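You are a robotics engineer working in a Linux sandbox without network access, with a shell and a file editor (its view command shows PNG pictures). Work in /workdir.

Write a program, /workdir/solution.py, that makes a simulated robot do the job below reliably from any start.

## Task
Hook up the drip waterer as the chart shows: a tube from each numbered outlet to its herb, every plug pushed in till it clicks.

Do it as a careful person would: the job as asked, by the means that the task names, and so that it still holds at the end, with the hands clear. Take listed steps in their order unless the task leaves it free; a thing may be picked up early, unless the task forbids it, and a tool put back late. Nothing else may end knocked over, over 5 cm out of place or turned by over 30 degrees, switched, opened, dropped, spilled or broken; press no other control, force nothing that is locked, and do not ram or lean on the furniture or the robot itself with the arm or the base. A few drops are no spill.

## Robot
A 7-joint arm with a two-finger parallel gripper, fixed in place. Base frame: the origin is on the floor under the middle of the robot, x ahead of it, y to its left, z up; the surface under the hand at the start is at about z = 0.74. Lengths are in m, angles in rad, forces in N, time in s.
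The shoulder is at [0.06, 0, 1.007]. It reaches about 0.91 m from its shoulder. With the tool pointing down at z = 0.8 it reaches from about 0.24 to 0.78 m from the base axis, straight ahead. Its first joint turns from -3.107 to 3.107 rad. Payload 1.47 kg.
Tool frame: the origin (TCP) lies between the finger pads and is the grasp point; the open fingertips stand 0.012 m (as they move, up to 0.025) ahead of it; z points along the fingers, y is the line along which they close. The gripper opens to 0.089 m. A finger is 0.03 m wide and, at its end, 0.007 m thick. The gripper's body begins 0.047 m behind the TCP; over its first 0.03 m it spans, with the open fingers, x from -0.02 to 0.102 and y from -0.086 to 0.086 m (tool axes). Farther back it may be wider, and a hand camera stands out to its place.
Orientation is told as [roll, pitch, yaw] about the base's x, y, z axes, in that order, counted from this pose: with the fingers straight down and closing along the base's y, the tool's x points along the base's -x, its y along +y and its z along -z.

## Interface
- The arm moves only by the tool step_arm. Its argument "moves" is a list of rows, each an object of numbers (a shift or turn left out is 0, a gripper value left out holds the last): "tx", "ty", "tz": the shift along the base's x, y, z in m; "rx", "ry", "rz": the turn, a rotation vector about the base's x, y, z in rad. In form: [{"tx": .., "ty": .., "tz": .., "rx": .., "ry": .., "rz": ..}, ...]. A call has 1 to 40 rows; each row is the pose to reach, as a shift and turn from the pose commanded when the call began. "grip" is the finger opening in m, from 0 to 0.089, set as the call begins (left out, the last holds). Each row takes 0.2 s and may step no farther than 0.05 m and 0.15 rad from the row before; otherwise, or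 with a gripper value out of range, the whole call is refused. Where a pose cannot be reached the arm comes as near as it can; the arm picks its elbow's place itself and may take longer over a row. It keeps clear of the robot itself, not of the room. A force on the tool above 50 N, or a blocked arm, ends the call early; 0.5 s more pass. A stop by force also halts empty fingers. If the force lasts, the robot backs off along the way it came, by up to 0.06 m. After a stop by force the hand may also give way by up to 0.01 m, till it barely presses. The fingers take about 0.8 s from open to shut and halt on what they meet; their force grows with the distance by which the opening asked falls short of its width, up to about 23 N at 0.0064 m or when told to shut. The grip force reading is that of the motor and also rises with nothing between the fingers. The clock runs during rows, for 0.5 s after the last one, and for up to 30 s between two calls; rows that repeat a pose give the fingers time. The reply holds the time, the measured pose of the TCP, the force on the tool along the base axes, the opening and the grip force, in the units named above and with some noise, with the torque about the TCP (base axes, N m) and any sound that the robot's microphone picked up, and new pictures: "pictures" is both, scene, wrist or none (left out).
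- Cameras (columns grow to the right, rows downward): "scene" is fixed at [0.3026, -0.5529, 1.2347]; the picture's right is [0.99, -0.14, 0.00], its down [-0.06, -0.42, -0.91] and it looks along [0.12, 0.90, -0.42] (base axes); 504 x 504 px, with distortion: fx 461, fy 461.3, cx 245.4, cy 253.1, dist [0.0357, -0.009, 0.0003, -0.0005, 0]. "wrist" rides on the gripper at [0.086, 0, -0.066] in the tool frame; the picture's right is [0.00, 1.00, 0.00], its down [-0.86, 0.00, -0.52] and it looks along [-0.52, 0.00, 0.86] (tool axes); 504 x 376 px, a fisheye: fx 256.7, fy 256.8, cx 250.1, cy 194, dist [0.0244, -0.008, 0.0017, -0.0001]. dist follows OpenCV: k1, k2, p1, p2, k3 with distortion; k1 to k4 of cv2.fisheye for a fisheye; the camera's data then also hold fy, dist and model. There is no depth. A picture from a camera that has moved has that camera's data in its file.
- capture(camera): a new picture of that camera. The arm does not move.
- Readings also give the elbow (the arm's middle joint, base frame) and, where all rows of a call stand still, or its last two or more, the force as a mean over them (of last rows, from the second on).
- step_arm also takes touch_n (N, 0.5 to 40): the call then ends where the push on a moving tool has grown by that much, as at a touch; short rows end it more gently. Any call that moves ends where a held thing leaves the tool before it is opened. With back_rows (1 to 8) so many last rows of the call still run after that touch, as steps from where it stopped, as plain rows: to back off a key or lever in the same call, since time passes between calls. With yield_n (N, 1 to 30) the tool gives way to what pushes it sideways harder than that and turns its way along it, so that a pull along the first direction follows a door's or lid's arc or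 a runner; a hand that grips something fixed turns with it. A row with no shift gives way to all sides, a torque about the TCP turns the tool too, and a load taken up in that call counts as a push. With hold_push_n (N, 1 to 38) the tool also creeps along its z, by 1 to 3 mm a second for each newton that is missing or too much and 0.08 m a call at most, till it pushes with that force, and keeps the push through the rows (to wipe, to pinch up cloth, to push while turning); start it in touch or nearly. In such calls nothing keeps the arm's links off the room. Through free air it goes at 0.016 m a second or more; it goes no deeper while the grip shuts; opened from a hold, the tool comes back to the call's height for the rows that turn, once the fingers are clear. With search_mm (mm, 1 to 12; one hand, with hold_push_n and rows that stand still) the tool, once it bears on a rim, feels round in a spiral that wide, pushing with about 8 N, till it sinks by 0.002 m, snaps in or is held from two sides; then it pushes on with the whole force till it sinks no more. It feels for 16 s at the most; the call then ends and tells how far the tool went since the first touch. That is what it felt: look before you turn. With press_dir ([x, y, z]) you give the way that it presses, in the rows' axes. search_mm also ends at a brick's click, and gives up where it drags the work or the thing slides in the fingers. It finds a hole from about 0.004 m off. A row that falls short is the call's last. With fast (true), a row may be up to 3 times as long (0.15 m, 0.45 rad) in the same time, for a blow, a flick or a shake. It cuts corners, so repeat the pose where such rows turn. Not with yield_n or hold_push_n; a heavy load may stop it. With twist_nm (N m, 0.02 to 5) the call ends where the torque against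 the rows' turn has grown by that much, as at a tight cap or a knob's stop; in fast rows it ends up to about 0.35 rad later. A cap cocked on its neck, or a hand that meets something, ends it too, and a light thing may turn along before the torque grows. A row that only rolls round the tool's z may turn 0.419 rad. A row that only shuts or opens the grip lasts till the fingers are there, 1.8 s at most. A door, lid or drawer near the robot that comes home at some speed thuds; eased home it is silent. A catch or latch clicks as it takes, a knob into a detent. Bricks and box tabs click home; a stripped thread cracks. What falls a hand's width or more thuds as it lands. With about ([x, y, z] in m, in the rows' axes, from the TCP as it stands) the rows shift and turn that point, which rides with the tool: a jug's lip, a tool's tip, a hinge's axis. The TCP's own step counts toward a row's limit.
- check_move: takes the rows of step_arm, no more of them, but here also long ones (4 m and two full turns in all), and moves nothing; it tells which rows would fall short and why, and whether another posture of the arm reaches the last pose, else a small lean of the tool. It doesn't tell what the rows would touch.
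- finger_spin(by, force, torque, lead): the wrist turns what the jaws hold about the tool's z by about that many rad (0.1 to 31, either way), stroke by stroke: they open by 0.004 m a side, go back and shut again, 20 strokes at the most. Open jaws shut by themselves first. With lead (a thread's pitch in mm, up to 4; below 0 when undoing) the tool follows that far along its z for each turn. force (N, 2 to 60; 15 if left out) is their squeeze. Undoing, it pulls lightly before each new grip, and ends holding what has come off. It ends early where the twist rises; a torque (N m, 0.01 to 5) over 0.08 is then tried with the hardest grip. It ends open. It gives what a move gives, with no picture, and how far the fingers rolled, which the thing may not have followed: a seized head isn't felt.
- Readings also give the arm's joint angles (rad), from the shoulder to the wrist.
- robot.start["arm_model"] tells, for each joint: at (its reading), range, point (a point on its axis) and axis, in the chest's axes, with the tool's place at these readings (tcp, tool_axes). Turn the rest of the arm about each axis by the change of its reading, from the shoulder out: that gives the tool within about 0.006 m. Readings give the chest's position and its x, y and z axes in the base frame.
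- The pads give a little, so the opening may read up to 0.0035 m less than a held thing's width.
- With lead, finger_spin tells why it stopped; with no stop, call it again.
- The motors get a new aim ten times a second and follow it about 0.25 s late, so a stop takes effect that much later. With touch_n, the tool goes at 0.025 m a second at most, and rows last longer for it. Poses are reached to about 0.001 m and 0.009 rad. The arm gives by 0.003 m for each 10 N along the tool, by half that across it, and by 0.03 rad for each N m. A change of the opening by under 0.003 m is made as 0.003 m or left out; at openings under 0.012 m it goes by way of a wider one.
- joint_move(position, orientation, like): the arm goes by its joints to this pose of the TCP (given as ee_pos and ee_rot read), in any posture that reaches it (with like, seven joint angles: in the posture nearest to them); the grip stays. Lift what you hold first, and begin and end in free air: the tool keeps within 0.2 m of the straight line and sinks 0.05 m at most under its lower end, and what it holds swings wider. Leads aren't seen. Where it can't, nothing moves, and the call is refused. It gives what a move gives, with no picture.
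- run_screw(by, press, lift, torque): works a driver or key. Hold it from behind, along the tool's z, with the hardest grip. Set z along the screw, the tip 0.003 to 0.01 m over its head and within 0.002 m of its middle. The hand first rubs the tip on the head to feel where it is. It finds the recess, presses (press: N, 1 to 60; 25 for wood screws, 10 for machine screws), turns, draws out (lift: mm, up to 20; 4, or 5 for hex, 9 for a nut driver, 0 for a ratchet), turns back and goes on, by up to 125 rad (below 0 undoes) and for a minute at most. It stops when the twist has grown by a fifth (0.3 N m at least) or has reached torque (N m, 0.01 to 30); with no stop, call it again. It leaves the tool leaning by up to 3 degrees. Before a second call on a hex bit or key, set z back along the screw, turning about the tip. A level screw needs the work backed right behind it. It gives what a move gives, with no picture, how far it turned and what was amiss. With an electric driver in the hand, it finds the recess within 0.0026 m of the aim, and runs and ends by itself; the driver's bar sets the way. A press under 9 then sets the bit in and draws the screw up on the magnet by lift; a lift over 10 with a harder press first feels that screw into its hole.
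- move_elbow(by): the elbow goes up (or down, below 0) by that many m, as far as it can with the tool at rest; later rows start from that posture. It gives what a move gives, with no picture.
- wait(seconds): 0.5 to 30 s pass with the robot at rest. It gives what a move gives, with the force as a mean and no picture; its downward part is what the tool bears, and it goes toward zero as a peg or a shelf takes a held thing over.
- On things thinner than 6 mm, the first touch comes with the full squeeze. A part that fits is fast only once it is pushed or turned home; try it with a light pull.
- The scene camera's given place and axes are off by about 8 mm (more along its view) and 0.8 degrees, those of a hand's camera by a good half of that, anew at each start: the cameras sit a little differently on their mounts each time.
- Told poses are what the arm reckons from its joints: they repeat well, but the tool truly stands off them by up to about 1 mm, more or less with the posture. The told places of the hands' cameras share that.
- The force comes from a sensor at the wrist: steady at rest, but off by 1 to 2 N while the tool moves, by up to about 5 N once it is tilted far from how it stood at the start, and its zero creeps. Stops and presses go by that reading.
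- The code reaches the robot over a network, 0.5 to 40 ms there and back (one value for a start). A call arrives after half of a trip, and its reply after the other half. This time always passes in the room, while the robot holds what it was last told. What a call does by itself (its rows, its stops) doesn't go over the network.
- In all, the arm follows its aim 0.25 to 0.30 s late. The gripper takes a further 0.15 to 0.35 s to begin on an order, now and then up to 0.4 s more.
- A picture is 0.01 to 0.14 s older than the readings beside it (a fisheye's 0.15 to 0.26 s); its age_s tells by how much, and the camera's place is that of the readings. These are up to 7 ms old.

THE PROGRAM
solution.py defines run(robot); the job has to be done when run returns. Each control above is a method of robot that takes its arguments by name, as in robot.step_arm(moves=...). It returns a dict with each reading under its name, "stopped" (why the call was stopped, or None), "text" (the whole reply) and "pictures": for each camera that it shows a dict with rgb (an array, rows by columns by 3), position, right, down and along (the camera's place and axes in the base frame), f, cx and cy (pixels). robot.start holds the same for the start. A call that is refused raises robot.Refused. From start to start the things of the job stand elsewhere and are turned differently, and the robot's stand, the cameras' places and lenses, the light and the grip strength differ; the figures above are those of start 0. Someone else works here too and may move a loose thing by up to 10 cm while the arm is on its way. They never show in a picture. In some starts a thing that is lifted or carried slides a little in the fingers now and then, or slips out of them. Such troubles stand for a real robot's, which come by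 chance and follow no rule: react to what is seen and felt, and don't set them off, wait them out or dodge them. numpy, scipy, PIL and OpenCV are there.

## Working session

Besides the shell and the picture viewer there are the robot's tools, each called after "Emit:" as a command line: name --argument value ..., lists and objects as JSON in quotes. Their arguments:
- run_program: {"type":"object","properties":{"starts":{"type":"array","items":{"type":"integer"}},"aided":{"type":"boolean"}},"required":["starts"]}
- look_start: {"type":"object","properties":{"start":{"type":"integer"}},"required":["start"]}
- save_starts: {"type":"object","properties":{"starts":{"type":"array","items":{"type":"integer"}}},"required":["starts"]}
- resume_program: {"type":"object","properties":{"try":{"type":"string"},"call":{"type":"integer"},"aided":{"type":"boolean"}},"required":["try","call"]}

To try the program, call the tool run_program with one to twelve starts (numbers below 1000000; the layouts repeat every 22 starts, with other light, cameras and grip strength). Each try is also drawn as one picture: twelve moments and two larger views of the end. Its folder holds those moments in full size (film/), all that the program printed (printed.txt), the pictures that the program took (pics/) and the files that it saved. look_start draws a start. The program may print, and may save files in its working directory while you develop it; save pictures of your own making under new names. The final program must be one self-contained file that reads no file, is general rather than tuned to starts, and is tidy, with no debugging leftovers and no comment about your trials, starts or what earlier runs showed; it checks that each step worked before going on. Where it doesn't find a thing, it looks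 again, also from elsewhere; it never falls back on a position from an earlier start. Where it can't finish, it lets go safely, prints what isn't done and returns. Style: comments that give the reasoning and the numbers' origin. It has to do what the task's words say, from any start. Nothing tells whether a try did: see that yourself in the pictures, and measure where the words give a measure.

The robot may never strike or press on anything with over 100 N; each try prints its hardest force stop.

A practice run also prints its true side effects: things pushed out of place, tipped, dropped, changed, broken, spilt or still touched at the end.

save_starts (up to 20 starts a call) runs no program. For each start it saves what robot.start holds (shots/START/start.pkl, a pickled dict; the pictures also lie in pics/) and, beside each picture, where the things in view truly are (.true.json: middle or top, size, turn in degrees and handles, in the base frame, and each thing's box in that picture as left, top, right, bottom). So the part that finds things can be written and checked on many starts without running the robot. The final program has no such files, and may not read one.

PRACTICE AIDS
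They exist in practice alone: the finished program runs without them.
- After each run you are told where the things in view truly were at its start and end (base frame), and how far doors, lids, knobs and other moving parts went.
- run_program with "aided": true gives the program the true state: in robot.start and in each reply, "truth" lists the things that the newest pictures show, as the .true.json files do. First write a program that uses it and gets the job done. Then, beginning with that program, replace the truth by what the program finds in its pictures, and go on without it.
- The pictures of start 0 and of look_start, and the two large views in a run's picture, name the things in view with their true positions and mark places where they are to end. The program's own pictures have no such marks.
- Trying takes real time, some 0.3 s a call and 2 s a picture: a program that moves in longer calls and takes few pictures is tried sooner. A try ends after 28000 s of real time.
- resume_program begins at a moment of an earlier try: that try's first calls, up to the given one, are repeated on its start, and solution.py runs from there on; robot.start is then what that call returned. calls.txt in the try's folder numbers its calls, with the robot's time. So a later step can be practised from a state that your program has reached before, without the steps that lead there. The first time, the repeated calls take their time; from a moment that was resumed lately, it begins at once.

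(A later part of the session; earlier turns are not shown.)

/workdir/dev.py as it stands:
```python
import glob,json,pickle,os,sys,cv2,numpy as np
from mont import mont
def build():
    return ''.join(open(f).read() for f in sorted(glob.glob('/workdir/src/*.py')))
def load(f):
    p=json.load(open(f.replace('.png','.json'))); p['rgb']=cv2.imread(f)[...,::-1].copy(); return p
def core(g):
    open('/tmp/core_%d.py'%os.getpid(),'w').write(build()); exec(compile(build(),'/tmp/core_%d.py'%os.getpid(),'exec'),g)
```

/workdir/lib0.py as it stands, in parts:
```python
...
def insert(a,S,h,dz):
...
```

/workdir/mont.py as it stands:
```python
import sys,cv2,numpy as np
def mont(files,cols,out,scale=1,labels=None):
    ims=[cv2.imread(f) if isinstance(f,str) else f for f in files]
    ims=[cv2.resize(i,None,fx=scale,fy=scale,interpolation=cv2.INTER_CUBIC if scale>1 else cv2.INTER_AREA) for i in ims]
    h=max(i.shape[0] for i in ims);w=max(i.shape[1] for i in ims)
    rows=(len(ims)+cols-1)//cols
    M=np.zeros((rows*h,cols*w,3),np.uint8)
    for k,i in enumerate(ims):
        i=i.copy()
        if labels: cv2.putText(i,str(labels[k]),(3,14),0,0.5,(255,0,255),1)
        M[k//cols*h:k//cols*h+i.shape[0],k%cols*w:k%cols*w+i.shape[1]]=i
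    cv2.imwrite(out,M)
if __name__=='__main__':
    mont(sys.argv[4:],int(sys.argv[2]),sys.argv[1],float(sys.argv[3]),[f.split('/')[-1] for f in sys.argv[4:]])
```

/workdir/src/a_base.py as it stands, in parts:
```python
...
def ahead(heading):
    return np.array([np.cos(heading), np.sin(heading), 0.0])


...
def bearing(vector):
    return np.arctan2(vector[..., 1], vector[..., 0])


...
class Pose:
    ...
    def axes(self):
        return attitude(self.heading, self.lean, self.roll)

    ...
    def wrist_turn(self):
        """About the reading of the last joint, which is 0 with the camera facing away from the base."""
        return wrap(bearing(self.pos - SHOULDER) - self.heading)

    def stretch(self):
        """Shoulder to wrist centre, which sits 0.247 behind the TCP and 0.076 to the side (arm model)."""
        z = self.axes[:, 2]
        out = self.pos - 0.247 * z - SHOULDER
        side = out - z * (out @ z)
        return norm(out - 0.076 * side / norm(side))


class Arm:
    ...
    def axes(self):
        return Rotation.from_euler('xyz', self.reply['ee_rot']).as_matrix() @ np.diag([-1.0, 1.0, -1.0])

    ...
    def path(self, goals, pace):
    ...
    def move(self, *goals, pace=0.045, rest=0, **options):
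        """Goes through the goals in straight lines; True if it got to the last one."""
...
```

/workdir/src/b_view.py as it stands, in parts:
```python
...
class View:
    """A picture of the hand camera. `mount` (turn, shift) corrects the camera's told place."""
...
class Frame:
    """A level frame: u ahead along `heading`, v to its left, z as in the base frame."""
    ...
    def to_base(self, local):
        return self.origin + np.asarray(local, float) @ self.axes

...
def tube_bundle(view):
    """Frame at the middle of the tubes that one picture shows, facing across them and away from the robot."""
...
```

Emit:
run_program --starts '[22,23,24,25,26,27,28,29,30,31,32]'

```text
start 22: the program ran to its end; ended at 38 s after 14 calls; force stops 0; side effects: none; picture: runs/013_start22/film.png
truly, at the start (base frame, m): drip tube middle [0.283, 0.233, 0.743]; tube plug middle [0.245, 0.529, 0.747], turned 9.0 degrees; tube plug middle [0.302, -0.064, 0.747], turned -176.0 degrees; drip tube middle [0.259, 0.435, 0.745]; tube plug middle [0.278, 0.731, 0.747], turned 3.0 degrees; tube plug middle [0.237, 0.138, 0.747], turned -180.0 degrees; drip tube middle [0.327, 0.364, 0.743]; tube plug middle [0.343, 0.662, 0.747], turned -3.0 degrees; tube plug middle [0.312, 0.066, 0.747], turned 177.0 degrees; drip tube middle [0.374, 0.219, 0.743]; tube plug middle [0.357, 0.517, 0.747], turned 3.0 degrees; tube plug middle [0.391, -0.079, 0.747], turned -176.0 degrees; drip tube middle [0.405, 0.284, 0.743]; tube plug middle [0.394, 0.582, 0.747], turned 2.0 degrees; tube plug middle [0.415, -0.015, 0.747], turned -177.0 degrees; long herb box middle [0.542, 0.033, 0.826], turned -97.0 degrees
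truly, at the end (base frame, m): drip tube middle [0.283, 0.233, 0.743]; tube plug middle [0.245, 0.529, 0.747], turned 9.0 degrees; tube plug middle [0.302, -0.064, 0.747], turned -176.0 degrees; drip tube middle [0.259, 0.435, 0.745]; tube plug middle [0.278, 0.731, 0.747], turned 3.0 degrees; tube plug middle [0.237, 0.138, 0.747], turned -180.0 degrees; drip tube middle [0.327, 0.364, 0.743]; tube plug middle [0.343, 0.662, 0.747], turned -3.0 degrees; tube plug middle [0.312, 0.066, 0.747], turned 177.0 degrees; drip tube middle [0.374, 0.219, 0.743]; tube plug middle [0.357, 0.517, 0.747], turned 3.0 degrees; tube plug middle [0.391, -0.079, 0.747], turned -176.0 degrees; drip tube middle [0.405, 0.284, 0.743]; tube plug middle [0.394, 0.582, 0.747], turned 2.0 degrees; tube plug middle [0.415, -0.015, 0.747], turned -177.0 degrees; drip waterer middle [0.578, 0.358, 0.816], turned -86.0 degrees
0.12 0 1.2 True 0.462 [0.87, -0.3, -0.04, 1.96, -0.17, 1.34, 0.84] 0.73 None
F [0.33399999999998964, 0.31959999999998656, 0.0] 0.01544859
0.14 -0.2 1.17 True 0.401 [0.77, -0.55, -0.29, 2.22, -0.24, 1.31, 0.54] 0.32 None
0.14 0.2 1.17 True 0.612 [1.06, 0.48, -0.01, 1.08, -0.15, 1.5, 1.04] 0.98 None
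0 0.28 1.06 False 0.661 [1.04, 0.99, 0.04, 0.38, -0.01, 1.79, 1.05] 1.07 None
-0.14 0.22 1.06 True 0.527 [1.25, 0.29, 0.03, 1.66, -0.2, 1.14, 1.35] 1.2 None
-0.22 0.03 1.06 True 0.327 [1.27, -0.38, 0.11, 2.48, -0.41, 1.0, 1.58] 1.17 None
0.03 -0.05 1.06 True 0.468 [1.11, -0.02, -0.49, 1.93, 0.07, 1.34, 0.59] 0.64 None
-0.1 -0.25 1.06 True 0.265 [0.86, -1.01, -0.4, 2.7, -0.41, 1.35, 0.68] 0.27 None
0.02 -0.38 1.06 True 0.395 [0.96, -0.59, -0.91, 2.22, -0.44, 1.46, 0.24] -0.18 None
-0.13 -0.33 1.0 True 0.234 [0.57, -0.66, -0.14, 2.8, -0.5, 1.08, 1.93] 1.37 None
-0.13 0.33 1.0 True 0.519 [1.0, 0.47, 0.1, 1.7, 0.18, 0.67, -0.62] -0.46 None
-0.12 0.05 1.12 True 0.312 [1.17, -0.08, 0.06, 2.42, -1.69, 1.18, 2.33] 0.81 None

start 23: the program ran to its end; ended at 39 s after 14 calls; force stops 0; side effects: none; picture: runs/013_start23/film.png
truly, at the start (base frame, m): drip tube middle [0.326, 0.157, 0.743]; tube plug middle [0.315, 0.455, 0.747], turned 2.0 degrees; tube plug middle [0.336, -0.141, 0.747], turned -178.0 degrees; drip tube middle [0.271, 0.253, 0.743]; tube plug middle [0.27, 0.552, 0.747], turned 0.0 degrees; tube plug middle [0.272, -0.045, 0.747], turned -179.0 degrees; drip tube middle [0.384, 0.187, 0.743]; tube plug middle [0.394, 0.485, 0.747], turned -2.0 degrees; tube plug middle [0.374, -0.111, 0.747], turned 178.0 degrees; drip tube middle [0.358, 0.321, 0.743]; tube plug middle [0.35, 0.62, 0.747], turned 2.0 degrees; tube plug middle [0.341, 0.024, 0.747], turned -9.0 degrees; drip tube middle [0.415, 0.25, 0.743]; tube plug middle [0.415, 0.549, 0.747], turned 0.0 degrees; tube plug middle [0.415, -0.048, 0.747], turned -179.0 degrees; drip waterer middle [0.561, 0.293, 0.816], turned -89.0 degrees
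truly, at the end (base frame, m): drip tube middle [0.326, 0.157, 0.743]; tube plug middle [0.315, 0.455, 0.747], turned 2.0 degrees; tube plug middle [0.336, -0.141, 0.747], turned -178.0 degrees; drip tube middle [0.271, 0.253, 0.743]; tube plug middle [0.27, 0.552, 0.747], turned 0.0 degrees; tube plug middle [0.272, -0.045, 0.747], turned -179.0 degrees; drip tube middle [0.384, 0.187, 0.743]; tube plug middle [0.394, 0.485, 0.747], turned -2.0 degrees; tube plug middle [0.374, -0.111, 0.747], turned 178.0 degrees; drip tube middle [0.358, 0.321, 0.743]; tube plug middle [0.35, 0.62, 0.747], turned 2.0 degrees; tube plug middle [0.341, 0.024, 0.747], turned -9.0 degrees; drip tube middle [0.415, 0.25, 0.743]; tube plug middle [0.415, 0.549, 0.747], turned 0.0 degrees; tube plug middle [0.415, -0.048, 0.747], turned -179.0 degrees; drip waterer middle [0.561, 0.293, 0.816], turned -89.0 degrees
0.12 0 1.2 True 0.47 [1.09, -0.27, -0.3, 1.92, -0.24, 1.34, 0.84] 0.67 None
F [0.3544999999999898, 0.27399999999998714, 0.0] -0.0017791266
0.14 -0.2 1.17 True 0.402 [0.98, -0.62, -0.54, 2.2, -0.4, 1.36, 0.56] 0.2 None
0.14 0.2 1.17 True 0.589 [1.17, 0.36, -0.26, 1.26, -0.05, 1.43, 0.94] 0.92 None
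0 0.28 1.06 True 0.636 [1.08, 0.78, -0.2, 0.81, 0.21, 1.61, 0.94] 1.02 None
-0.14 0.22 1.06 True 0.496 [1.44, 0.18, -0.24, 1.81, -0.15, 1.09, 1.27] 1.15 None
-0.22 0.03 1.06 True 0.295 [1.46, -0.52, -0.14, 2.58, -0.53, 1.05, 1.59] 1.09 None
0.03 -0.05 1.06 True 0.461 [1.43, -0.09, -0.89, 1.97, -0.0, 1.34, 0.55] 0.55 None
-0.1 -0.25 1.06 True 0.268 [0.96, -1.11, -0.6, 2.66, -0.59, 1.45, 0.7] 0.1 None
0.02 -0.38 1.06 True 0.414 [1.18, -0.77, -1.1, 2.12, -0.64, 1.57, 0.31] -0.28 None
-0.13 -0.33 1.0 True 0.231 [0.72, -0.71, -0.46, 2.79, -0.72, 1.14, 1.94] 1.22 None
-0.13 0.33 1.0 True 0.493 [1.37, 0.41, -0.39, 1.8, 0.52, 0.71, -0.89] -0.51 None
-0.12 0.05 1.12 True 0.28 [2.14, 0.52, -0.93, 2.33, 1.58, -0.92, -0.46] 0.73 None

start 24: the program ran to its end; ended at 38 s after 14 calls; force stops 0; side effects: none; picture: runs/013_start24/film.png
truly, at the start (base frame, m): drip tube middle [0.302, 0.206, 0.743]; tube plug middle [0.321, 0.504, 0.747], turned -4.0 degrees; tube plug middle [0.284, -0.092, 0.747], turned 177.0 degrees; drip tube middle [0.363, 0.343, 0.743]; tube plug middle [0.398, 0.639, 0.747], turned -5.0 degrees; tube plug middle [0.331, 0.048, 0.747], turned -178.0 degrees; drip tube middle [0.35, 0.254, 0.746]; tube plug middle [0.368, 0.549, 0.747], turned 166.0 degrees; tube plug middle [0.351, -0.044, 0.747], turned -7.0 degrees; drip tube middle [0.44, 0.137, 0.743]; tube plug middle [0.423, 0.435, 0.747], turned 3.0 degrees; tube plug middle [0.457, -0.161, 0.747], turned -176.0 degrees; drip tube middle [0.467, 0.243, 0.743]; tube plug middle [0.453, 0.541, 0.747], turned 2.0 degrees; tube plug middle [0.481, -0.055, 0.747], turned -177.0 degrees; long herb box middle [0.589, -0.001, 0.826], turned -89.0 degrees
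truly, at the end (base frame, m): drip tube middle [0.302, 0.206, 0.743]; tube plug middle [0.321, 0.504, 0.747], turned -4.0 degrees; tube plug middle [0.284, -0.092, 0.747], turned 177.0 degrees; drip tube middle [0.363, 0.343, 0.743]; tube plug middle [0.398, 0.639, 0.747], turned -5.0 degrees; tube plug middle [0.331, 0.048, 0.747], turned -178.0 degrees; drip tube middle [0.35, 0.254, 0.746]; tube plug middle [0.368, 0.549, 0.747], turned 166.0 degrees; tube plug middle [0.351, -0.044, 0.747], turned -7.0 degrees; drip tube middle [0.44, 0.137, 0.743]; tube plug middle [0.423, 0.435, 0.747], turned 3.0 degrees; tube plug middle [0.457, -0.161, 0.747], turned -176.0 degrees; drip tube middle [0.467, 0.243, 0.743]; tube plug middle [0.453, 0.541, 0.747], turned 2.0 degrees; tube plug middle [0.481, -0.055, 0.747], turned -177.0 degrees; drip waterer middle [0.599, 0.299, 0.816], turned -87.0 degrees
0.12 0 1.2 True 0.47 [0.76, -0.25, -0.04, 1.92, -0.16, 1.33, 0.78] 0.67 None
F [0.36719999999998976, 0.2755999999999869, 0.0] -0.02439625
0.14 -0.2 1.17 True 0.407 [0.66, -0.52, -0.33, 2.19, -0.24, 1.29, 0.44] 0.22 None
0.14 0.2 1.17 True 0.598 [0.95, 0.4, -0.0, 1.2, -0.14, 1.45, 0.99] 0.92 None
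0 0.28 1.06 True 0.646 [0.94, 0.92, 0.07, 0.55, 0.02, 1.72, 1.01] 1.02 None
-0.14 0.22 1.06 True 0.505 [1.13, 0.22, 0.06, 1.76, -0.21, 1.11, 1.3] 1.15 None
-0.22 0.03 1.06 True 0.303 [1.16, -0.49, 0.1, 2.57, -0.4, 0.98, 1.48] 1.08 None
0.03 -0.05 1.06 True 0.469 [0.99, -0.03, -0.48, 1.94, 0.06, 1.34, 0.51] 0.55 None
-0.1 -0.25 1.06 True 0.273 [0.72, -0.96, -0.45, 2.67, -0.42, 1.32, 0.55] 0.13 None
0.02 -0.38 1.06 True 0.417 [0.88, -0.46, -0.97, 2.14, -0.39, 1.41, 0.1] -0.26 None
-0.13 -0.33 1.0 True 0.239 [0.45, -0.61, -0.21, 2.78, -0.55, 1.02, 1.83] 1.25 None
-0.13 0.33 1.0 True 0.503 [1.03, 0.41, -0.04, 1.77, 0.31, 0.68, -0.77] -0.51 None
-0.12 0.05 1.12 True 0.29 [2.13, 0.58, -0.96, 2.28, 1.61, -0.86, -0.47] 0.73 None

start 25: the program ran to its end; ended at 37 s after 14 calls; force stops 0; side effects: none; picture: runs/013_start25/film.png
truly, at the start (base frame, m): drip tube middle [0.296, 0.129, 0.743]; tube plug middle [0.222, 0.418, 0.747], turned 13.0 degrees; tube plug middle [0.361, -0.162, 0.747], turned -170.0 degrees; drip tube middle [0.303, 0.167, 0.746]; tube plug middle [0.323, 0.464, 0.749], turned -158.0 degrees; tube plug middle [0.264, -0.129, 0.748], turned -25.0 degrees; drip tube middle [0.326, 0.219, 0.745]; tube plug middle [0.333, 0.517, 0.747], turned 2.0 degrees; tube plug middle [0.293, -0.077, 0.748], turned 174.0 degrees; drip tube middle [0.369, 0.347, 0.743]; tube plug middle [0.371, 0.645, 0.747], turned -1.0 degrees; tube plug middle [0.367, 0.048, 0.747], turned -180.0 degrees; drip tube middle [0.402, 0.234, 0.743]; tube plug middle [0.414, 0.533, 0.747], turned -3.0 degrees; tube plug middle [0.391, -0.064, 0.747], turned 178.0 degrees; drip waterer middle [0.559, 0.297, 0.816], turned -91.0 degrees
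truly, at the end (base frame, m): drip tube middle [0.296, 0.129, 0.743]; tube plug middle [0.222, 0.418, 0.747], turned 13.0 degrees; tube plug middle [0.361, -0.162, 0.747], turned -170.0 degrees; drip tube middle [0.303, 0.167, 0.746]; tube plug middle [0.323, 0.464, 0.749], turned -158.0 degrees; tube plug middle [0.264, -0.129, 0.748], turned -25.0 degrees; drip tube middle [0.326, 0.219, 0.745]; tube plug middle [0.333, 0.517, 0.747], turned 2.0 degrees; tube plug middle [0.293, -0.077, 0.748], turned 174.0 degrees; drip tube middle [0.369, 0.347, 0.743]; tube plug middle [0.371, 0.645, 0.747], turned -1.0 degrees; tube plug middle [0.367, 0.048, 0.747], turned -180.0 degrees; drip tube middle [0.402, 0.234, 0.743]; tube plug middle [0.414, 0.533, 0.747], turned -3.0 degrees; tube plug middle [0.391, -0.064, 0.747], turned 178.0 degrees; drip waterer middle [0.559, 0.297, 0.816], turned -91.0 degrees
0.12 0 1.2 True 0.481 [0.56, -0.22, 0.21, 1.88, -0.1, 1.32, 0.79] 0.73 None
F [0.33769999999999, 0.28749999999998743, 0.0] -0.0015837166
0.14 -0.2 1.17 True 0.394 [0.46, -0.56, -0.13, 2.24, -0.13, 1.3, 0.37] 0.25 None
0.14 0.2 1.17 True 0.591 [0.76, 0.38, 0.34, 1.25, -0.28, 1.46, 1.1] 0.96 None
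0 0.28 1.06 True 0.638 [0.89, 0.82, 0.31, 0.76, -0.15, 1.62, 1.11] 1.05 None
-0.14 0.22 1.06 True 0.503 [0.94, 0.22, 0.34, 1.77, -0.27, 1.13, 1.38] 1.19 None
-0.22 0.03 1.06 True 0.304 [0.96, -0.53, 0.36, 2.58, -0.25, 0.97, 1.42] 1.15 None
0.03 -0.05 1.06 True 0.454 [0.78, -0.08, -0.22, 2.0, 0.06, 1.33, 0.55] 0.59 None
-0.1 -0.25 1.06 True 0.26 [0.59, -1.0, -0.3, 2.72, -0.3, 1.33, 0.47] 0.16 None
0.02 -0.38 1.06 True 0.398 [0.66, -0.46, -0.77, 2.22, -0.32, 1.4, 0.04] -0.26 None
-0.13 -0.33 1.0 True 0.223 [0.29, -0.71, 0.02, 2.85, -0.4, 1.02, 1.74] 1.27 None
-0.13 0.33 1.0 True 0.495 [0.91, 0.39, 0.17, 1.81, 0.18, 0.64, -0.65] -0.47 None
-0.12 0.05 1.12 True 0.286 [1.68, -0.18, -0.47, 2.5, -1.74, 1.25, 2.33] 0.77 None

start 26: the program ran to its end; ended at 38 s after 14 calls; force stops 0; side effects: none; picture: runs/013_start26/film.png
truly, at the start (base frame, m): drip tube middle [0.435, 0.11, 0.743]; tube plug middle [0.399, 0.402, 0.747], turned -5.0 degrees; tube plug middle [0.469, -0.183, 0.747], turned -7.0 degrees; drip tube middle [0.437, 0.295, 0.745]; tube plug middle [0.421, 0.59, 0.747], turned 5.0 degrees; tube plug middle [0.373, 0.012, 0.748], turned 158.0 degrees; drip tube middle [0.489, 0.096, 0.743]; tube plug middle [0.47, 0.394, 0.747], turned 3.0 degrees; tube plug middle [0.508, -0.202, 0.747], turned -176.0 degrees; drip tube middle [0.518, 0.263, 0.743]; tube plug middle [0.519, 0.561, 0.747], turned -1.0 degrees; tube plug middle [0.516, -0.036, 0.747], turned -180.0 degrees; drip tube middle [0.56, 0.276, 0.743]; tube plug middle [0.554, 0.574, 0.747], turned 1.0 degrees; tube plug middle [0.566, -0.023, 0.747], turned -178.0 degrees
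truly, at the end (base frame, m): drip tube middle [0.435, 0.11, 0.743]; tube plug middle [0.399, 0.402, 0.747], turned -5.0 degrees; tube plug middle [0.469, -0.183, 0.747], turned -7.0 degrees; drip tube middle [0.437, 0.295, 0.745]; tube plug middle [0.421, 0.59, 0.747], turned 5.0 degrees; tube plug middle [0.373, 0.012, 0.748], turned 158.0 degrees; drip tube middle [0.489, 0.096, 0.743]; tube plug middle [0.47, 0.394, 0.747], turned 3.0 degrees; tube plug middle [0.508, -0.202, 0.747], turned -176.0 degrees; drip tube middle [0.518, 0.263, 0.743]; tube plug middle [0.519, 0.561, 0.747], turned -1.0 degrees; tube plug middle [0.516, -0.036, 0.747], turned -180.0 degrees; drip tube middle [0.56, 0.276, 0.743]; tube plug middle [0.554, 0.574, 0.747], turned 1.0 degrees; tube plug middle [0.566, -0.023, 0.747], turned -178.0 degrees; drip waterer middle [0.71, 0.243, 0.816], turned -92.0 degrees
0.12 0 1.2 True 0.537 [0.79, 0.06, -0.29, 1.6, -0.09, 1.3, 0.51] 0.46 None
F [0.4916999999999897, 0.261199999999987, 0.0] 0.017912783
0.14 -0.2 1.17 True 0.499 [0.59, -0.05, -0.44, 1.79, -0.05, 1.23, 0.14] 0.11 None
0.14 0.2 1.17 True 0.653 [0.72, 0.91, 0.38, 0.37, -0.44, 1.75, 0.82] 0.73 None
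0 0.28 1.06 False 0.704 [0.72, 0.91, 0.38, 0.37, -0.44, 1.75, 0.82] 0.83 None
-0.14 0.22 1.06 True 0.536 [0.58, 0.38, 0.5, 1.58, -0.38, 1.15, 1.16] 0.92 None
-0.22 0.03 1.06 True 0.324 [0.46, -0.39, 0.41, 2.51, -0.2, 0.74, 0.97] 0.75 None
0.03 -0.05 1.06 True 0.566 [0.28, 0.37, 0.12, 1.43, 0.0, 1.46, 0.37] 0.38 None
-0.1 -0.25 1.06 True 0.369 [0.09, -0.33, -0.05, 2.34, -0.03, 1.04, 0.03] 0.01 None
0.02 -0.38 1.06 True 0.534 [-0.04, 0.24, -0.2, 1.62, 0.02, 1.4, -0.26] -0.25 None
-0.13 -0.33 1.0 True 0.35 [0.06, -0.12, 0.04, 2.39, -0.46, 0.83, 1.61] 1.17 None
-0.13 0.33 1.0 True 0.565 [0.44, 0.69, 0.53, 1.43, -0.11, 0.84, -0.7] -0.7 None
-0.12 0.05 1.12 True 0.349 [0.94, 0.45, 0.01, 2.12, 1.1, -1.1, -0.52] 0.54 None

start 27: the program ran to its end; ended at 38 s after 14 calls; force stops 0; side effects: none; picture: runs/013_start27/film.png
truly, at the start (base frame, m): drip tube middle [0.34, 0.399, 0.745]; tube plug middle [0.415, 0.686, 0.747], turned -11.0 degrees; tube plug middle [0.306, 0.108, 0.747], turned -172.0 degrees; drip tube middle [0.354, 0.381, 0.743]; tube plug middle [0.354, 0.678, 0.747], turned -7.0 degrees; tube plug middle [0.357, 0.085, 0.747], turned -9.0 degrees; drip tube middle [0.426, 0.162, 0.745]; tube plug middle [0.406, 0.46, 0.748], turned -104.0 degrees; tube plug middle [0.439, -0.136, 0.747], turned 179.0 degrees; drip tube middle [0.4, 0.26, 0.743]; tube plug middle [0.423, 0.557, 0.747], turned -2.0 degrees; tube plug middle [0.385, -0.037, 0.747], turned -176.0 degrees; drip tube middle [0.46, 0.293, 0.743]; tube plug middle [0.461, 0.592, 0.747], turned -1.0 degrees; tube plug middle [0.458, -0.005, 0.747], turned -180.0 degrees; long herb box middle [0.613, 0.047, 0.826], turned -91.0 degrees
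truly, at the end (base frame, m): drip tube middle [0.34, 0.399, 0.745]; tube plug middle [0.415, 0.686, 0.747], turned -11.0 degrees; tube plug middle [0.306, 0.108, 0.747], turned -172.0 degrees; drip tube middle [0.354, 0.381, 0.743]; tube plug middle [0.354, 0.678, 0.747], turned -7.0 degrees; tube plug middle [0.357, 0.085, 0.747], turned -9.0 degrees; drip tube middle [0.426, 0.162, 0.745]; tube plug middle [0.439, -0.136, 0.747], turned 179.0 degrees; drip tube middle [0.4, 0.26, 0.743]; tube plug middle [0.423, 0.557, 0.747], turned -2.0 degrees; tube plug middle [0.385, -0.037, 0.747], turned -176.0 degrees; drip tube middle [0.46, 0.293, 0.743]; tube plug middle [0.461, 0.592, 0.747], turned -1.0 degrees; tube plug middle [0.458, -0.005, 0.747], turned -180.0 degrees; drip waterer middle [0.633, 0.356, 0.816], turned -89.0 degrees; short herb box middle [0.579, 0.616, 0.826], turned -83.0 degrees
0.12 0 1.2 True 0.517 [1.1, -0.04, -0.42, 1.7, -0.17, 1.32, 0.78] 0.67 None
F [0.4044999999999902, 0.3357999999999861, 0.0] -0.058595307
0.14 -0.2 1.17 True 0.439 [1.04, -0.4, -0.56, 2.05, -0.31, 1.29, 0.63] 0.38 None
0.14 0.2 1.17 False 0.662 [1.02, 0.89, -0.36, 0.41, 0.14, 1.77, 0.9] 0.96 None
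0 0.28 1.06 False 0.715 [1.03, 0.87, -0.36, 0.44, 0.14, 1.75, 0.9] 1.04 None
-0.14 0.22 1.06 True 0.575 [1.47, 0.53, -0.43, 1.36, 0.05, 1.22, 1.14] 1.16 None
-0.22 0.03 1.06 True 0.367 [1.66, -0.23, -0.41, 2.32, -0.57, 1.0, 1.61] 1.11 None
0.03 -0.05 1.06 True 0.519 [1.38, 0.29, -0.95, 1.68, 0.29, 1.42, 0.44] 0.65 None
-0.1 -0.25 1.06 True 0.3 [1.14, -0.87, -0.64, 2.56, -0.56, 1.31, 0.88] 0.35 None
0.02 -0.38 1.06 True 0.427 [1.31, -0.63, -1.14, 2.08, -0.53, 1.49, 0.42] -0.06 None
-0.13 -0.33 1.0 True 0.285 [0.89, -0.44, -0.46, 2.61, -0.62, 1.09, 2.09] 1.47 None
-0.13 0.33 1.0 True 0.576 [0.98, 0.67, 0.0, 1.36, 0.23, 0.82, -0.67] -0.49 None
-0.12 0.05 1.12 True 0.365 [1.91, 0.78, -0.87, 1.89, 1.83, -0.81, -0.73] 0.8 None

start 28: the program ran to its end; ended at 38 s after 14 calls; force stops 0; side effects: none; picture: runs/013_start28/film.png
truly, at the start (base frame, m): drip tube middle [0.401, 0.183, 0.745]; tube plug middle [0.416, 0.481, 0.747], turned 179.0 degrees; tube plug middle [0.388, -0.114, 0.747], turned 3.0 degrees; drip tube middle [0.265, 0.253, 0.743]; tube plug middle [0.252, 0.551, 0.747], turned 2.0 degrees; tube plug middle [0.278, -0.045, 0.747], turned -177.0 degrees; drip tube middle [0.344, 0.344, 0.745]; tube plug middle [0.346, 0.643, 0.747], turned 3.0 degrees; tube plug middle [0.341, 0.046, 0.747], turned -177.0 degrees; drip tube middle [0.345, 0.342, 0.744]; tube plug middle [0.305, 0.638, 0.747], turned 54.0 degrees; tube plug middle [0.393, 0.048, 0.748], turned -11.0 degrees; drip tube middle [0.397, 0.255, 0.743]; tube plug middle [0.364, 0.552, 0.747], turned 1.0 degrees; tube plug middle [0.438, -0.04, 0.747], turned -174.0 degrees; long herb box middle [0.582, -0.011, 0.826], turned -87.0 degrees
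truly, at the end (base frame, m): drip tube middle [0.401, 0.183, 0.745]; tube plug middle [0.416, 0.481, 0.747], turned 179.0 degrees; tube plug middle [0.388, -0.114, 0.747], turned 3.0 degrees; drip tube middle [0.265, 0.253, 0.743]; tube plug middle [0.252, 0.551, 0.747], turned 2.0 degrees; tube plug middle [0.278, -0.045, 0.747], turned -177.0 degrees; drip tube middle [0.344, 0.344, 0.745]; tube plug middle [0.346, 0.643, 0.747], turned 3.0 degrees; tube plug middle [0.341, 0.046, 0.747], turned -177.0 degrees; drip tube middle [0.345, 0.342, 0.744]; tube plug middle [0.305, 0.638, 0.747], turned 54.0 degrees; tube plug middle [0.393, 0.048, 0.748], turned -11.0 degrees; drip tube middle [0.397, 0.255, 0.743]; tube plug middle [0.364, 0.552, 0.747], turned 1.0 degrees; tube plug middle [0.438, -0.04, 0.747], turned -174.0 degrees; drip waterer middle [0.572, 0.303, 0.816], turned -90.0 degrees
0.12 0 1.2 True 0.453 [0.95, -0.35, -0.2, 2.0, -0.22, 1.32, 0.74] 0.58 None
F [0.34359999999998986, 0.2685999999999868, 0.0] 0.061180316
0.14 -0.2 1.17 True 0.402 [0.82, -0.58, -0.44, 2.2, -0.31, 1.32, 0.41] 0.14 None
0.14 0.2 1.17 True 0.575 [1.05, 0.28, -0.06, 1.36, -0.13, 1.4, 0.95] 0.89 None
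0 0.28 1.06 True 0.621 [1.06, 0.66, -0.06, 1.0, 0.1, 1.53, 0.94] 0.99 None
-0.14 0.22 1.06 True 0.477 [1.29, 0.12, -0.04, 1.89, -0.19, 1.08, 1.27] 1.12 None
-0.22 0.03 1.06 True 0.278 [1.29, -0.61, 0.03, 2.65, -0.42, 1.01, 1.47] 1.04 None
0.03 -0.05 1.06 True 0.456 [1.25, -0.1, -0.7, 2.0, -0.0, 1.34, 0.5] 0.49 None
-0.1 -0.25 1.06 True 0.271 [0.84, -1.05, -0.56, 2.66, -0.53, 1.39, 0.54] 0.0 None
0.02 -0.38 1.06 True 0.423 [1.11, -0.58, -1.11, 2.1, -0.52, 1.48, 0.13] -0.34 None
-0.13 -0.33 1.0 True 0.23 [0.56, -0.68, -0.35, 2.8, -0.66, 1.04, 1.8] 1.14 None
-0.13 0.33 1.0 True 0.477 [1.38, 0.35, -0.36, 1.88, 0.49, 0.69, -0.92] -0.53 None
-0.12 0.05 1.12 True 0.262 [0.5, 0.42, 0.85, 2.38, 1.22, -1.53, -0.55] 0.68 None

start 29: the program ran to its end; ended at 38 s after 14 calls; force stops 0; side effects: none; picture: runs/013_start29/film.png
truly, at the start (base frame, m): drip tube middle [0.348, 0.209, 0.743]; tube plug middle [0.355, 0.508, 0.747], turned -2.0 degrees; tube plug middle [0.342, -0.089, 0.747], turned 179.0 degrees; drip tube middle [0.419, 0.278, 0.745]; tube plug middle [0.425, 0.576, 0.747], turned -176.0 degrees; tube plug middle [0.415, -0.02, 0.747], turned 3.0 degrees; drip tube middle [0.425, 0.301, 0.743]; tube plug middle [0.391, 0.598, 0.747], turned 2.0 degrees; tube plug middle [0.446, 0.005, 0.747], turned 179.0 degrees; drip tube middle [0.47, 0.129, 0.743]; tube plug middle [0.47, 0.428, 0.747], turned 0.0 degrees; tube plug middle [0.47, -0.169, 0.747], turned -180.0 degrees; drip tube middle [0.496, 0.286, 0.743]; tube plug middle [0.48, 0.584, 0.747], turned 3.0 degrees; tube plug middle [0.512, -0.012, 0.747], turned -177.0 degrees; long herb box middle [0.701, -0.062, 0.826], turned -92.0 degrees
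truly, at the end (base frame, m): drip tube middle [0.348, 0.209, 0.743]; tube plug middle [0.355, 0.508, 0.747], turned -2.0 degrees; tube plug middle [0.342, -0.089, 0.747], turned 179.0 degrees; drip tube middle [0.419, 0.278, 0.745]; tube plug middle [0.425, 0.576, 0.747], turned -176.0 degrees; tube plug middle [0.415, -0.02, 0.747], turned 3.0 degrees; drip tube middle [0.425, 0.301, 0.743]; tube plug middle [0.391, 0.598, 0.747], turned 2.0 degrees; tube plug middle [0.446, 0.005, 0.747], turned 179.0 degrees; drip tube middle [0.47, 0.129, 0.743]; tube plug middle [0.47, 0.428, 0.747], turned 0.0 degrees; tube plug middle [0.47, -0.169, 0.747], turned -180.0 degrees; drip tube middle [0.496, 0.286, 0.743]; tube plug middle [0.48, 0.584, 0.747], turned 3.0 degrees; tube plug middle [0.512, -0.012, 0.747], turned -177.0 degrees; drip waterer middle [0.672, 0.239, 0.816], turned -95.0 degrees
0.12 0 1.2 True 0.484 [-0.93, -0.54, 1.07, 1.84, 0.46, 1.37, 0.06] 0.42 None
F [0.4323999999999898, 0.25079999999998615, 0.0] 0.017049827
0.14 -0.2 1.17 True 0.454 [-0.97, -0.45, 0.88, 1.99, 0.39, 1.29, -0.21] 0.1 None
0.14 0.2 1.17 True 0.611 [-1.66, -0.76, 1.92, 1.04, 0.63, 1.58, 0.49] 0.79 None
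0 0.28 1.06 False 0.66 [-2.12, -1.06, 2.22, 0.34, 0.83, 1.88, 0.73] 0.89 None
-0.14 0.22 1.06 True 0.501 [-0.99, -0.58, 1.8, 1.76, 0.47, 1.14, 0.69] 0.99 None
-0.22 0.03 1.06 True 0.292 [0.16, -0.74, 0.8, 2.61, 0.29, 0.84, 0.7] 0.85 None
0.03 -0.05 1.06 True 0.514 [-0.14, 0.18, 0.59, 1.72, -0.04, 1.39, 0.44] 0.41 None
-0.1 -0.25 1.06 True 0.323 [-0.31, -0.57, 0.27, 2.51, 0.17, 1.1, -0.17] -0.02 None
0.02 -0.38 1.06 True 0.486 [-0.44, 0.04, 0.18, 1.86, -0.04, 1.34, -0.26] -0.3 None
-0.13 -0.33 1.0 True 0.294 [-0.52, -0.4, 0.6, 2.61, -0.15, 0.77, 1.36] 1.14 None
-0.13 0.33 1.0 True 0.519 [0.26, 0.59, 0.76, 1.69, -0.26, 0.74, -0.54] -0.64 None
-0.12 0.05 1.12 True 0.301 [0.86, 0.36, 0.22, 2.29, 1.15, -1.24, -0.5] 0.58 None

start 30: the program ran to its end; ended at 37 s after 14 calls; force stops 0; side effects: none; picture: runs/013_start30/film.png
truly, at the start (base frame, m): drip tube middle [0.3, 0.075, 0.743]; tube plug middle [0.282, 0.373, 0.747], turned 3.0 degrees; tube plug middle [0.318, -0.223, 0.747], turned -176.0 degrees; drip tube middle [0.337, 0.337, 0.743]; tube plug middle [0.341, 0.635, 0.747], turned -1.0 degrees; tube plug middle [0.333, 0.038, 0.747], turned 180.0 degrees; drip tube middle [0.361, 0.115, 0.743]; tube plug middle [0.376, 0.413, 0.747], turned -6.0 degrees; tube plug middle [0.361, -0.183, 0.747], turned -1.0 degrees; drip tube middle [0.415, 0.184, 0.744]; tube plug middle [0.392, 0.477, 0.747], turned 12.0 degrees; tube plug middle [0.351, -0.1, 0.748], turned -178.0 degrees; drip tube middle [0.469, 0.277, 0.743]; tube plug middle [0.489, 0.575, 0.747], turned -4.0 degrees; tube plug middle [0.449, -0.021, 0.747], turned 177.0 degrees
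truly, at the end (base frame, m): drip tube middle [0.3, 0.075, 0.743]; tube plug middle [0.318, -0.223, 0.747], turned -176.0 degrees; drip tube middle [0.337, 0.337, 0.743]; tube plug middle [0.341, 0.635, 0.747], turned -1.0 degrees; tube plug middle [0.333, 0.038, 0.747], turned 180.0 degrees; drip tube middle [0.361, 0.115, 0.743]; tube plug middle [0.376, 0.413, 0.747], turned -6.0 degrees; tube plug middle [0.361, -0.183, 0.747], turned -1.0 degrees; drip tube middle [0.415, 0.184, 0.744]; tube plug middle [0.392, 0.477, 0.747], turned 12.0 degrees; tube plug middle [0.351, -0.1, 0.748], turned -178.0 degrees; drip tube middle [0.469, 0.277, 0.743]; tube plug middle [0.489, 0.575, 0.747], turned -4.0 degrees; tube plug middle [0.449, -0.021, 0.747], turned 177.0 degrees; drip waterer middle [0.614, 0.255, 0.816], turned -93.0 degrees; short herb box middle [0.61, 0.521, 0.826], turned -83.0 degrees
0.12 0 1.2 True 0.448 [0.56, -0.36, 0.08, 2.02, -0.1, 1.32, 0.7] 0.63 None
F [0.3694999999999894, 0.24029999999998686, 0.0] -0.03416066
0.14 -0.2 1.17 True 0.403 [0.45, -0.53, -0.25, 2.21, -0.18, 1.28, 0.3] 0.14 None
0.14 0.2 1.17 True 0.576 [0.72, 0.3, 0.23, 1.35, -0.22, 1.41, 1.0] 0.89 None
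0 0.28 1.06 True 0.622 [0.8, 0.68, 0.22, 0.99, -0.06, 1.53, 1.02] 0.99 None
-0.14 0.22 1.06 True 0.478 [0.91, 0.12, 0.26, 1.89, -0.23, 1.08, 1.3] 1.12 None
-0.22 0.03 1.06 True 0.278 [0.96, -0.63, 0.25, 2.66, -0.27, 0.97, 1.34] 1.03 None
0.03 -0.05 1.06 True 0.457 [0.79, -0.07, -0.36, 1.98, 0.04, 1.35, 0.47] 0.49 None
-0.1 -0.25 1.06 True 0.272 [0.53, -0.96, -0.43, 2.68, -0.38, 1.3, 0.38] 0.0 None
0.02 -0.38 1.06 True 0.424 [0.68, -0.35, -0.91, 2.12, -0.3, 1.38, -0.07] -0.34 None
-0.13 -0.33 1.0 True 0.231 [0.25, -0.64, -0.15, 2.81, -0.53, 0.97, 1.69] 1.14 None
-0.13 0.33 1.0 True 0.478 [1.03, 0.33, -0.09, 1.88, 0.37, 0.66, -0.85] -0.54 None
-0.12 0.05 1.12 True 0.262 [0.44, 0.42, 0.81, 2.37, 1.23, -1.52, -0.55] 0.68 None

start 31: the program ran to its end; ended at 36 s after 13 calls; force stops 0; side effects: none; picture: runs/013_start31/film.png
truly, at the start (base frame, m): drip tube middle [0.192, -0.218, 0.743]; tube plug middle [0.49, -0.201, 0.747], turned -87.0 degrees; tube plug middle [-0.106, -0.236, 0.747], turned 93.0 degrees; drip tube middle [0.135, -0.229, 0.746]; tube plug middle [0.383, -0.293, 0.753], turned 44.0 degrees; tube plug middle [-0.117, -0.349, 0.747], turned -51.0 degrees; drip tube middle [0.24, -0.31, 0.745]; tube plug middle [0.534, -0.28, 0.747], turned -88.0 degrees; tube plug middle [-0.047, -0.278, 0.753], turned 140.0 degrees; drip tube middle [0.277, -0.286, 0.743]; tube plug middle [0.57, -0.234, 0.747], turned -83.0 degrees; tube plug middle [-0.017, -0.338, 0.747], turned 97.0 degrees; drip tube middle [0.261, -0.377, 0.743]; tube plug middle [0.56, -0.372, 0.747], turned -89.0 degrees; tube plug middle [-0.037, -0.383, 0.747], turned 91.0 degrees; long herb box middle [0.001, -0.513, 0.826], turned -173.0 degrees
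truly, at the end (base frame, m): drip tube middle [0.192, -0.218, 0.743]; tube plug middle [0.49, -0.201, 0.747], turned -87.0 degrees; tube plug middle [-0.106, -0.236, 0.747], turned 93.0 degrees; drip tube middle [0.135, -0.229, 0.746]; tube plug middle [0.383, -0.293, 0.753], turned 44.0 degrees; tube plug middle [-0.117, -0.349, 0.747], turned -51.0 degrees; drip tube middle [0.24, -0.31, 0.745]; tube plug middle [0.534, -0.28, 0.747], turned -88.0 degrees; tube plug middle [-0.047, -0.278, 0.753], turned 140.0 degrees; drip tube middle [0.277, -0.286, 0.743]; tube plug middle [0.57, -0.234, 0.747], turned -83.0 degrees; tube plug middle [-0.017, -0.338, 0.747], turned 97.0 degrees; drip tube middle [0.261, -0.377, 0.743]; tube plug middle [0.56, -0.372, 0.747], turned -89.0 degrees; tube plug middle [-0.037, -0.383, 0.747], turned 91.0 degrees; drip waterer middle [0.301, -0.54, 0.816], turned -179.0 degrees
0.12 0 1.2 True 0.409 [-1.28, -0.57, 0.09, 2.19, -0.01, 1.32, 0.28] 0.29 None
F [0.2334999999999865, -0.28680000000001515, 0.0] -1.47474
0.14 -0.2 1.17 True 0.404 [-1.37, -0.51, -0.21, 2.2, -0.09, 1.27, -0.06] -0.15 None
0.14 0.2 1.17 True 0.51 [-1.07, -0.01, 0.4, 1.73, -0.12, 1.3, 0.83] 0.75 None
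0 0.28 1.06 True 0.547 [-1.04, 0.35, 0.52, 1.54, -0.1, 1.36, 0.95] 0.88 None
-0.14 0.22 1.06 True 0.393 [-0.99, -0.24, 0.56, 2.25, -0.04, 1.0, 1.05] 1.01 None
-0.22 0.03 1.06 True 0.207 [-0.32, -1.1, -0.03, 2.9, -0.41, 1.2, 1.26] 0.81 None
0.03 -0.05 1.06 True 0.429 [-0.18, -0.34, -0.94, 2.1, -0.24, 1.38, 0.47] 0.25 None
-0.1 -0.25 1.06 True 0.286 [-1.68, -0.77, -0.17, 2.64, -0.09, 1.18, -0.3] -0.38 None
0.02 -0.38 1.06 True 0.46 [-1.66, -0.05, -0.35, 1.97, -0.08, 1.32, -0.5] -0.57 None
-0.13 -0.33 1.0 True 0.227 [-1.92, -0.62, 0.18, 2.84, -0.27, 0.73, 1.12] 0.8 None
-0.13 0.33 1.0 True 0.399 [-0.67, 0.08, 0.07, 2.22, 0.38, 0.61, -0.99] -0.64 None
-0.12 0.05 1.12 True 0.179 [-2.02, -1.26, 1.39, 2.57, 2.92, -0.03, -1.66] 0.48 None

start 32: the program ran to its end; ended at 38 s after 14 calls; force stops 0; side effects: none; picture: runs/013_start32/film.png
truly, at the start (base frame, m): drip tube middle [0.339, 0.174, 0.743]; tube plug middle [0.34, 0.472, 0.747], turned -1.0 degrees; tube plug middle [0.338, -0.125, 0.747], turned -180.0 degrees; drip tube middle [0.41, 0.306, 0.743]; tube plug middle [0.417, 0.605, 0.747], turned -2.0 degrees; tube plug middle [0.402, 0.008, 0.747], turned 179.0 degrees; drip tube middle [0.423, 0.192, 0.743]; tube plug middle [0.429, 0.49, 0.747], turned -2.0 degrees; tube plug middle [0.417, -0.107, 0.747], turned 179.0 degrees; drip tube middle [0.534, 0.11, 0.743]; tube plug middle [0.545, 0.408, 0.747], turned -2.0 degrees; tube plug middle [0.522, -0.188, 0.747], turned 178.0 degrees; drip tube middle [0.505, 0.287, 0.743]; tube plug middle [0.496, 0.585, 0.747], turned 2.0 degrees; tube plug middle [0.498, -0.011, 0.747], turned -6.0 degrees; long herb box middle [0.634, -0.067, 0.826], turned -90.0 degrees
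truly, at the end (base frame, m): drip tube middle [0.339, 0.174, 0.743]; tube plug middle [0.34, 0.472, 0.747], turned -1.0 degrees; tube plug middle [0.338, -0.125, 0.747], turned -180.0 degrees; drip tube middle [0.41, 0.306, 0.743]; tube plug middle [0.417, 0.605, 0.747], turned -2.0 degrees; tube plug middle [0.402, 0.008, 0.747], turned 179.0 degrees; drip tube middle [0.423, 0.192, 0.743]; tube plug middle [0.429, 0.49, 0.747], turned -2.0 degrees; tube plug middle [0.417, -0.107, 0.747], turned 179.0 degrees; drip tube middle [0.534, 0.11, 0.743]; tube plug middle [0.545, 0.408, 0.747], turned -2.0 degrees; tube plug middle [0.522, -0.188, 0.747], turned 178.0 degrees; drip tube middle [0.505, 0.287, 0.743]; tube plug middle [0.496, 0.585, 0.747], turned 2.0 degrees; tube plug middle [0.498, -0.011, 0.747], turned -6.0 degrees; drip waterer middle [0.672, 0.25, 0.816], turned -90.0 degrees
0.12 0 1.2 True 0.482 [0.07, -0.21, 0.37, 1.87, -0.02, 1.28, 0.49] 0.49 None
F [0.4244999999999899, 0.23139999999998642, 0.0] -0.054596372
0.14 -0.2 1.17 True 0.436 [-0.04, -0.34, 0.1, 2.08, 0.02, 1.23, 0.11] 0.12 None
0.14 0.2 1.17 True 0.602 [0.46, 0.47, 0.54, 1.16, -0.38, 1.48, 1.01] 0.82 None
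0 0.28 1.06 True 0.65 [0.75, 1.04, 0.48, 0.38, -0.35, 1.81, 1.0] 0.93 None
-0.14 0.22 1.06 True 0.496 [0.6, 0.21, 0.49, 1.8, -0.3, 1.1, 1.26] 1.04 None
-0.22 0.03 1.06 True 0.289 [0.64, -0.57, 0.36, 2.63, -0.18, 0.86, 1.13] 0.91 None
0.03 -0.05 1.06 True 0.496 [0.46, 0.08, -0.1, 1.81, 0.06, 1.37, 0.4] 0.44 None
-0.1 -0.25 1.06 True 0.304 [0.28, -0.68, -0.27, 2.57, -0.2, 1.13, 0.18] 0.0 None
0.02 -0.38 1.06 True 0.464 [0.25, -0.04, -0.57, 1.96, -0.06, 1.34, -0.25] -0.3 None
-0.13 -0.33 1.0 True 0.273 [0.06, -0.42, -0.01, 2.67, -0.46, 0.86, 1.63] 1.15 None
-0.13 0.33 1.0 True 0.508 [0.67, 0.43, 0.21, 1.75, 0.2, 0.7, -0.79] -0.6 None
-0.12 0.05 1.12 True 0.29 [0.32, 0.47, 0.8, 2.29, 1.11, -1.47, -0.61] 0.62 None
```

```bash
cd /workdir && cat > solution.py <<'EOF'
import sys; sys.path.insert(0,'/workdir')
from dev import *
core(globals())
def run(robot):
    arm=Arm(robot); Z=np.zeros(6); log=open('log.txt','w')
    def look(F,u,v,z,lean,turn=0):
        p=Pose([0,0,0],F.heading+turn*DEG,lean*DEG); p.pos=F.to_base([u,v,z])-p.axes@CAMERA_IN_TOOL
        while p.stretch()>.62: p.pos-=.005*ahead(bearing(p.pos-SHOULDER))
        ok=arm.move(p,rest=2,pictures='wrist')
        print(u,v,z,ok,round(p.stretch(),3),np.round(arm.reply['joint angles'],2).tolist(),round(p.wrist_turn(),2),arm.reply['stopped'],file=log,flush=True)
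        return View(arm.reply['pictures']['wrist'],Z)
    F=tube_bundle(View(robot.start['pictures']['wrist'],Z))
    F=tube_bundle(look(F,0.12,0,1.2,12))
    look(F,.14,-.2,1.17,10); look(F,.14,.2,1.17,10)
    F=Frame(F.to_base([.14,0,0]),F.heading)
    for u,v in [(0,.28),(-.14,.22),(-.22,.03),(.03,-.05),(-.10,-.25),(.02,-.38)]:
        look(F,u,v,1.06,31+9+np.arctan2(-.32-u,.32)/DEG)
    look(F,-.13,-.33,1.0,20,-70)
    look(F,-.13,.33,1.0,20,90)
    look(F,0.0,.0,1.27,58)
EOF
```

```text
(no output)
```

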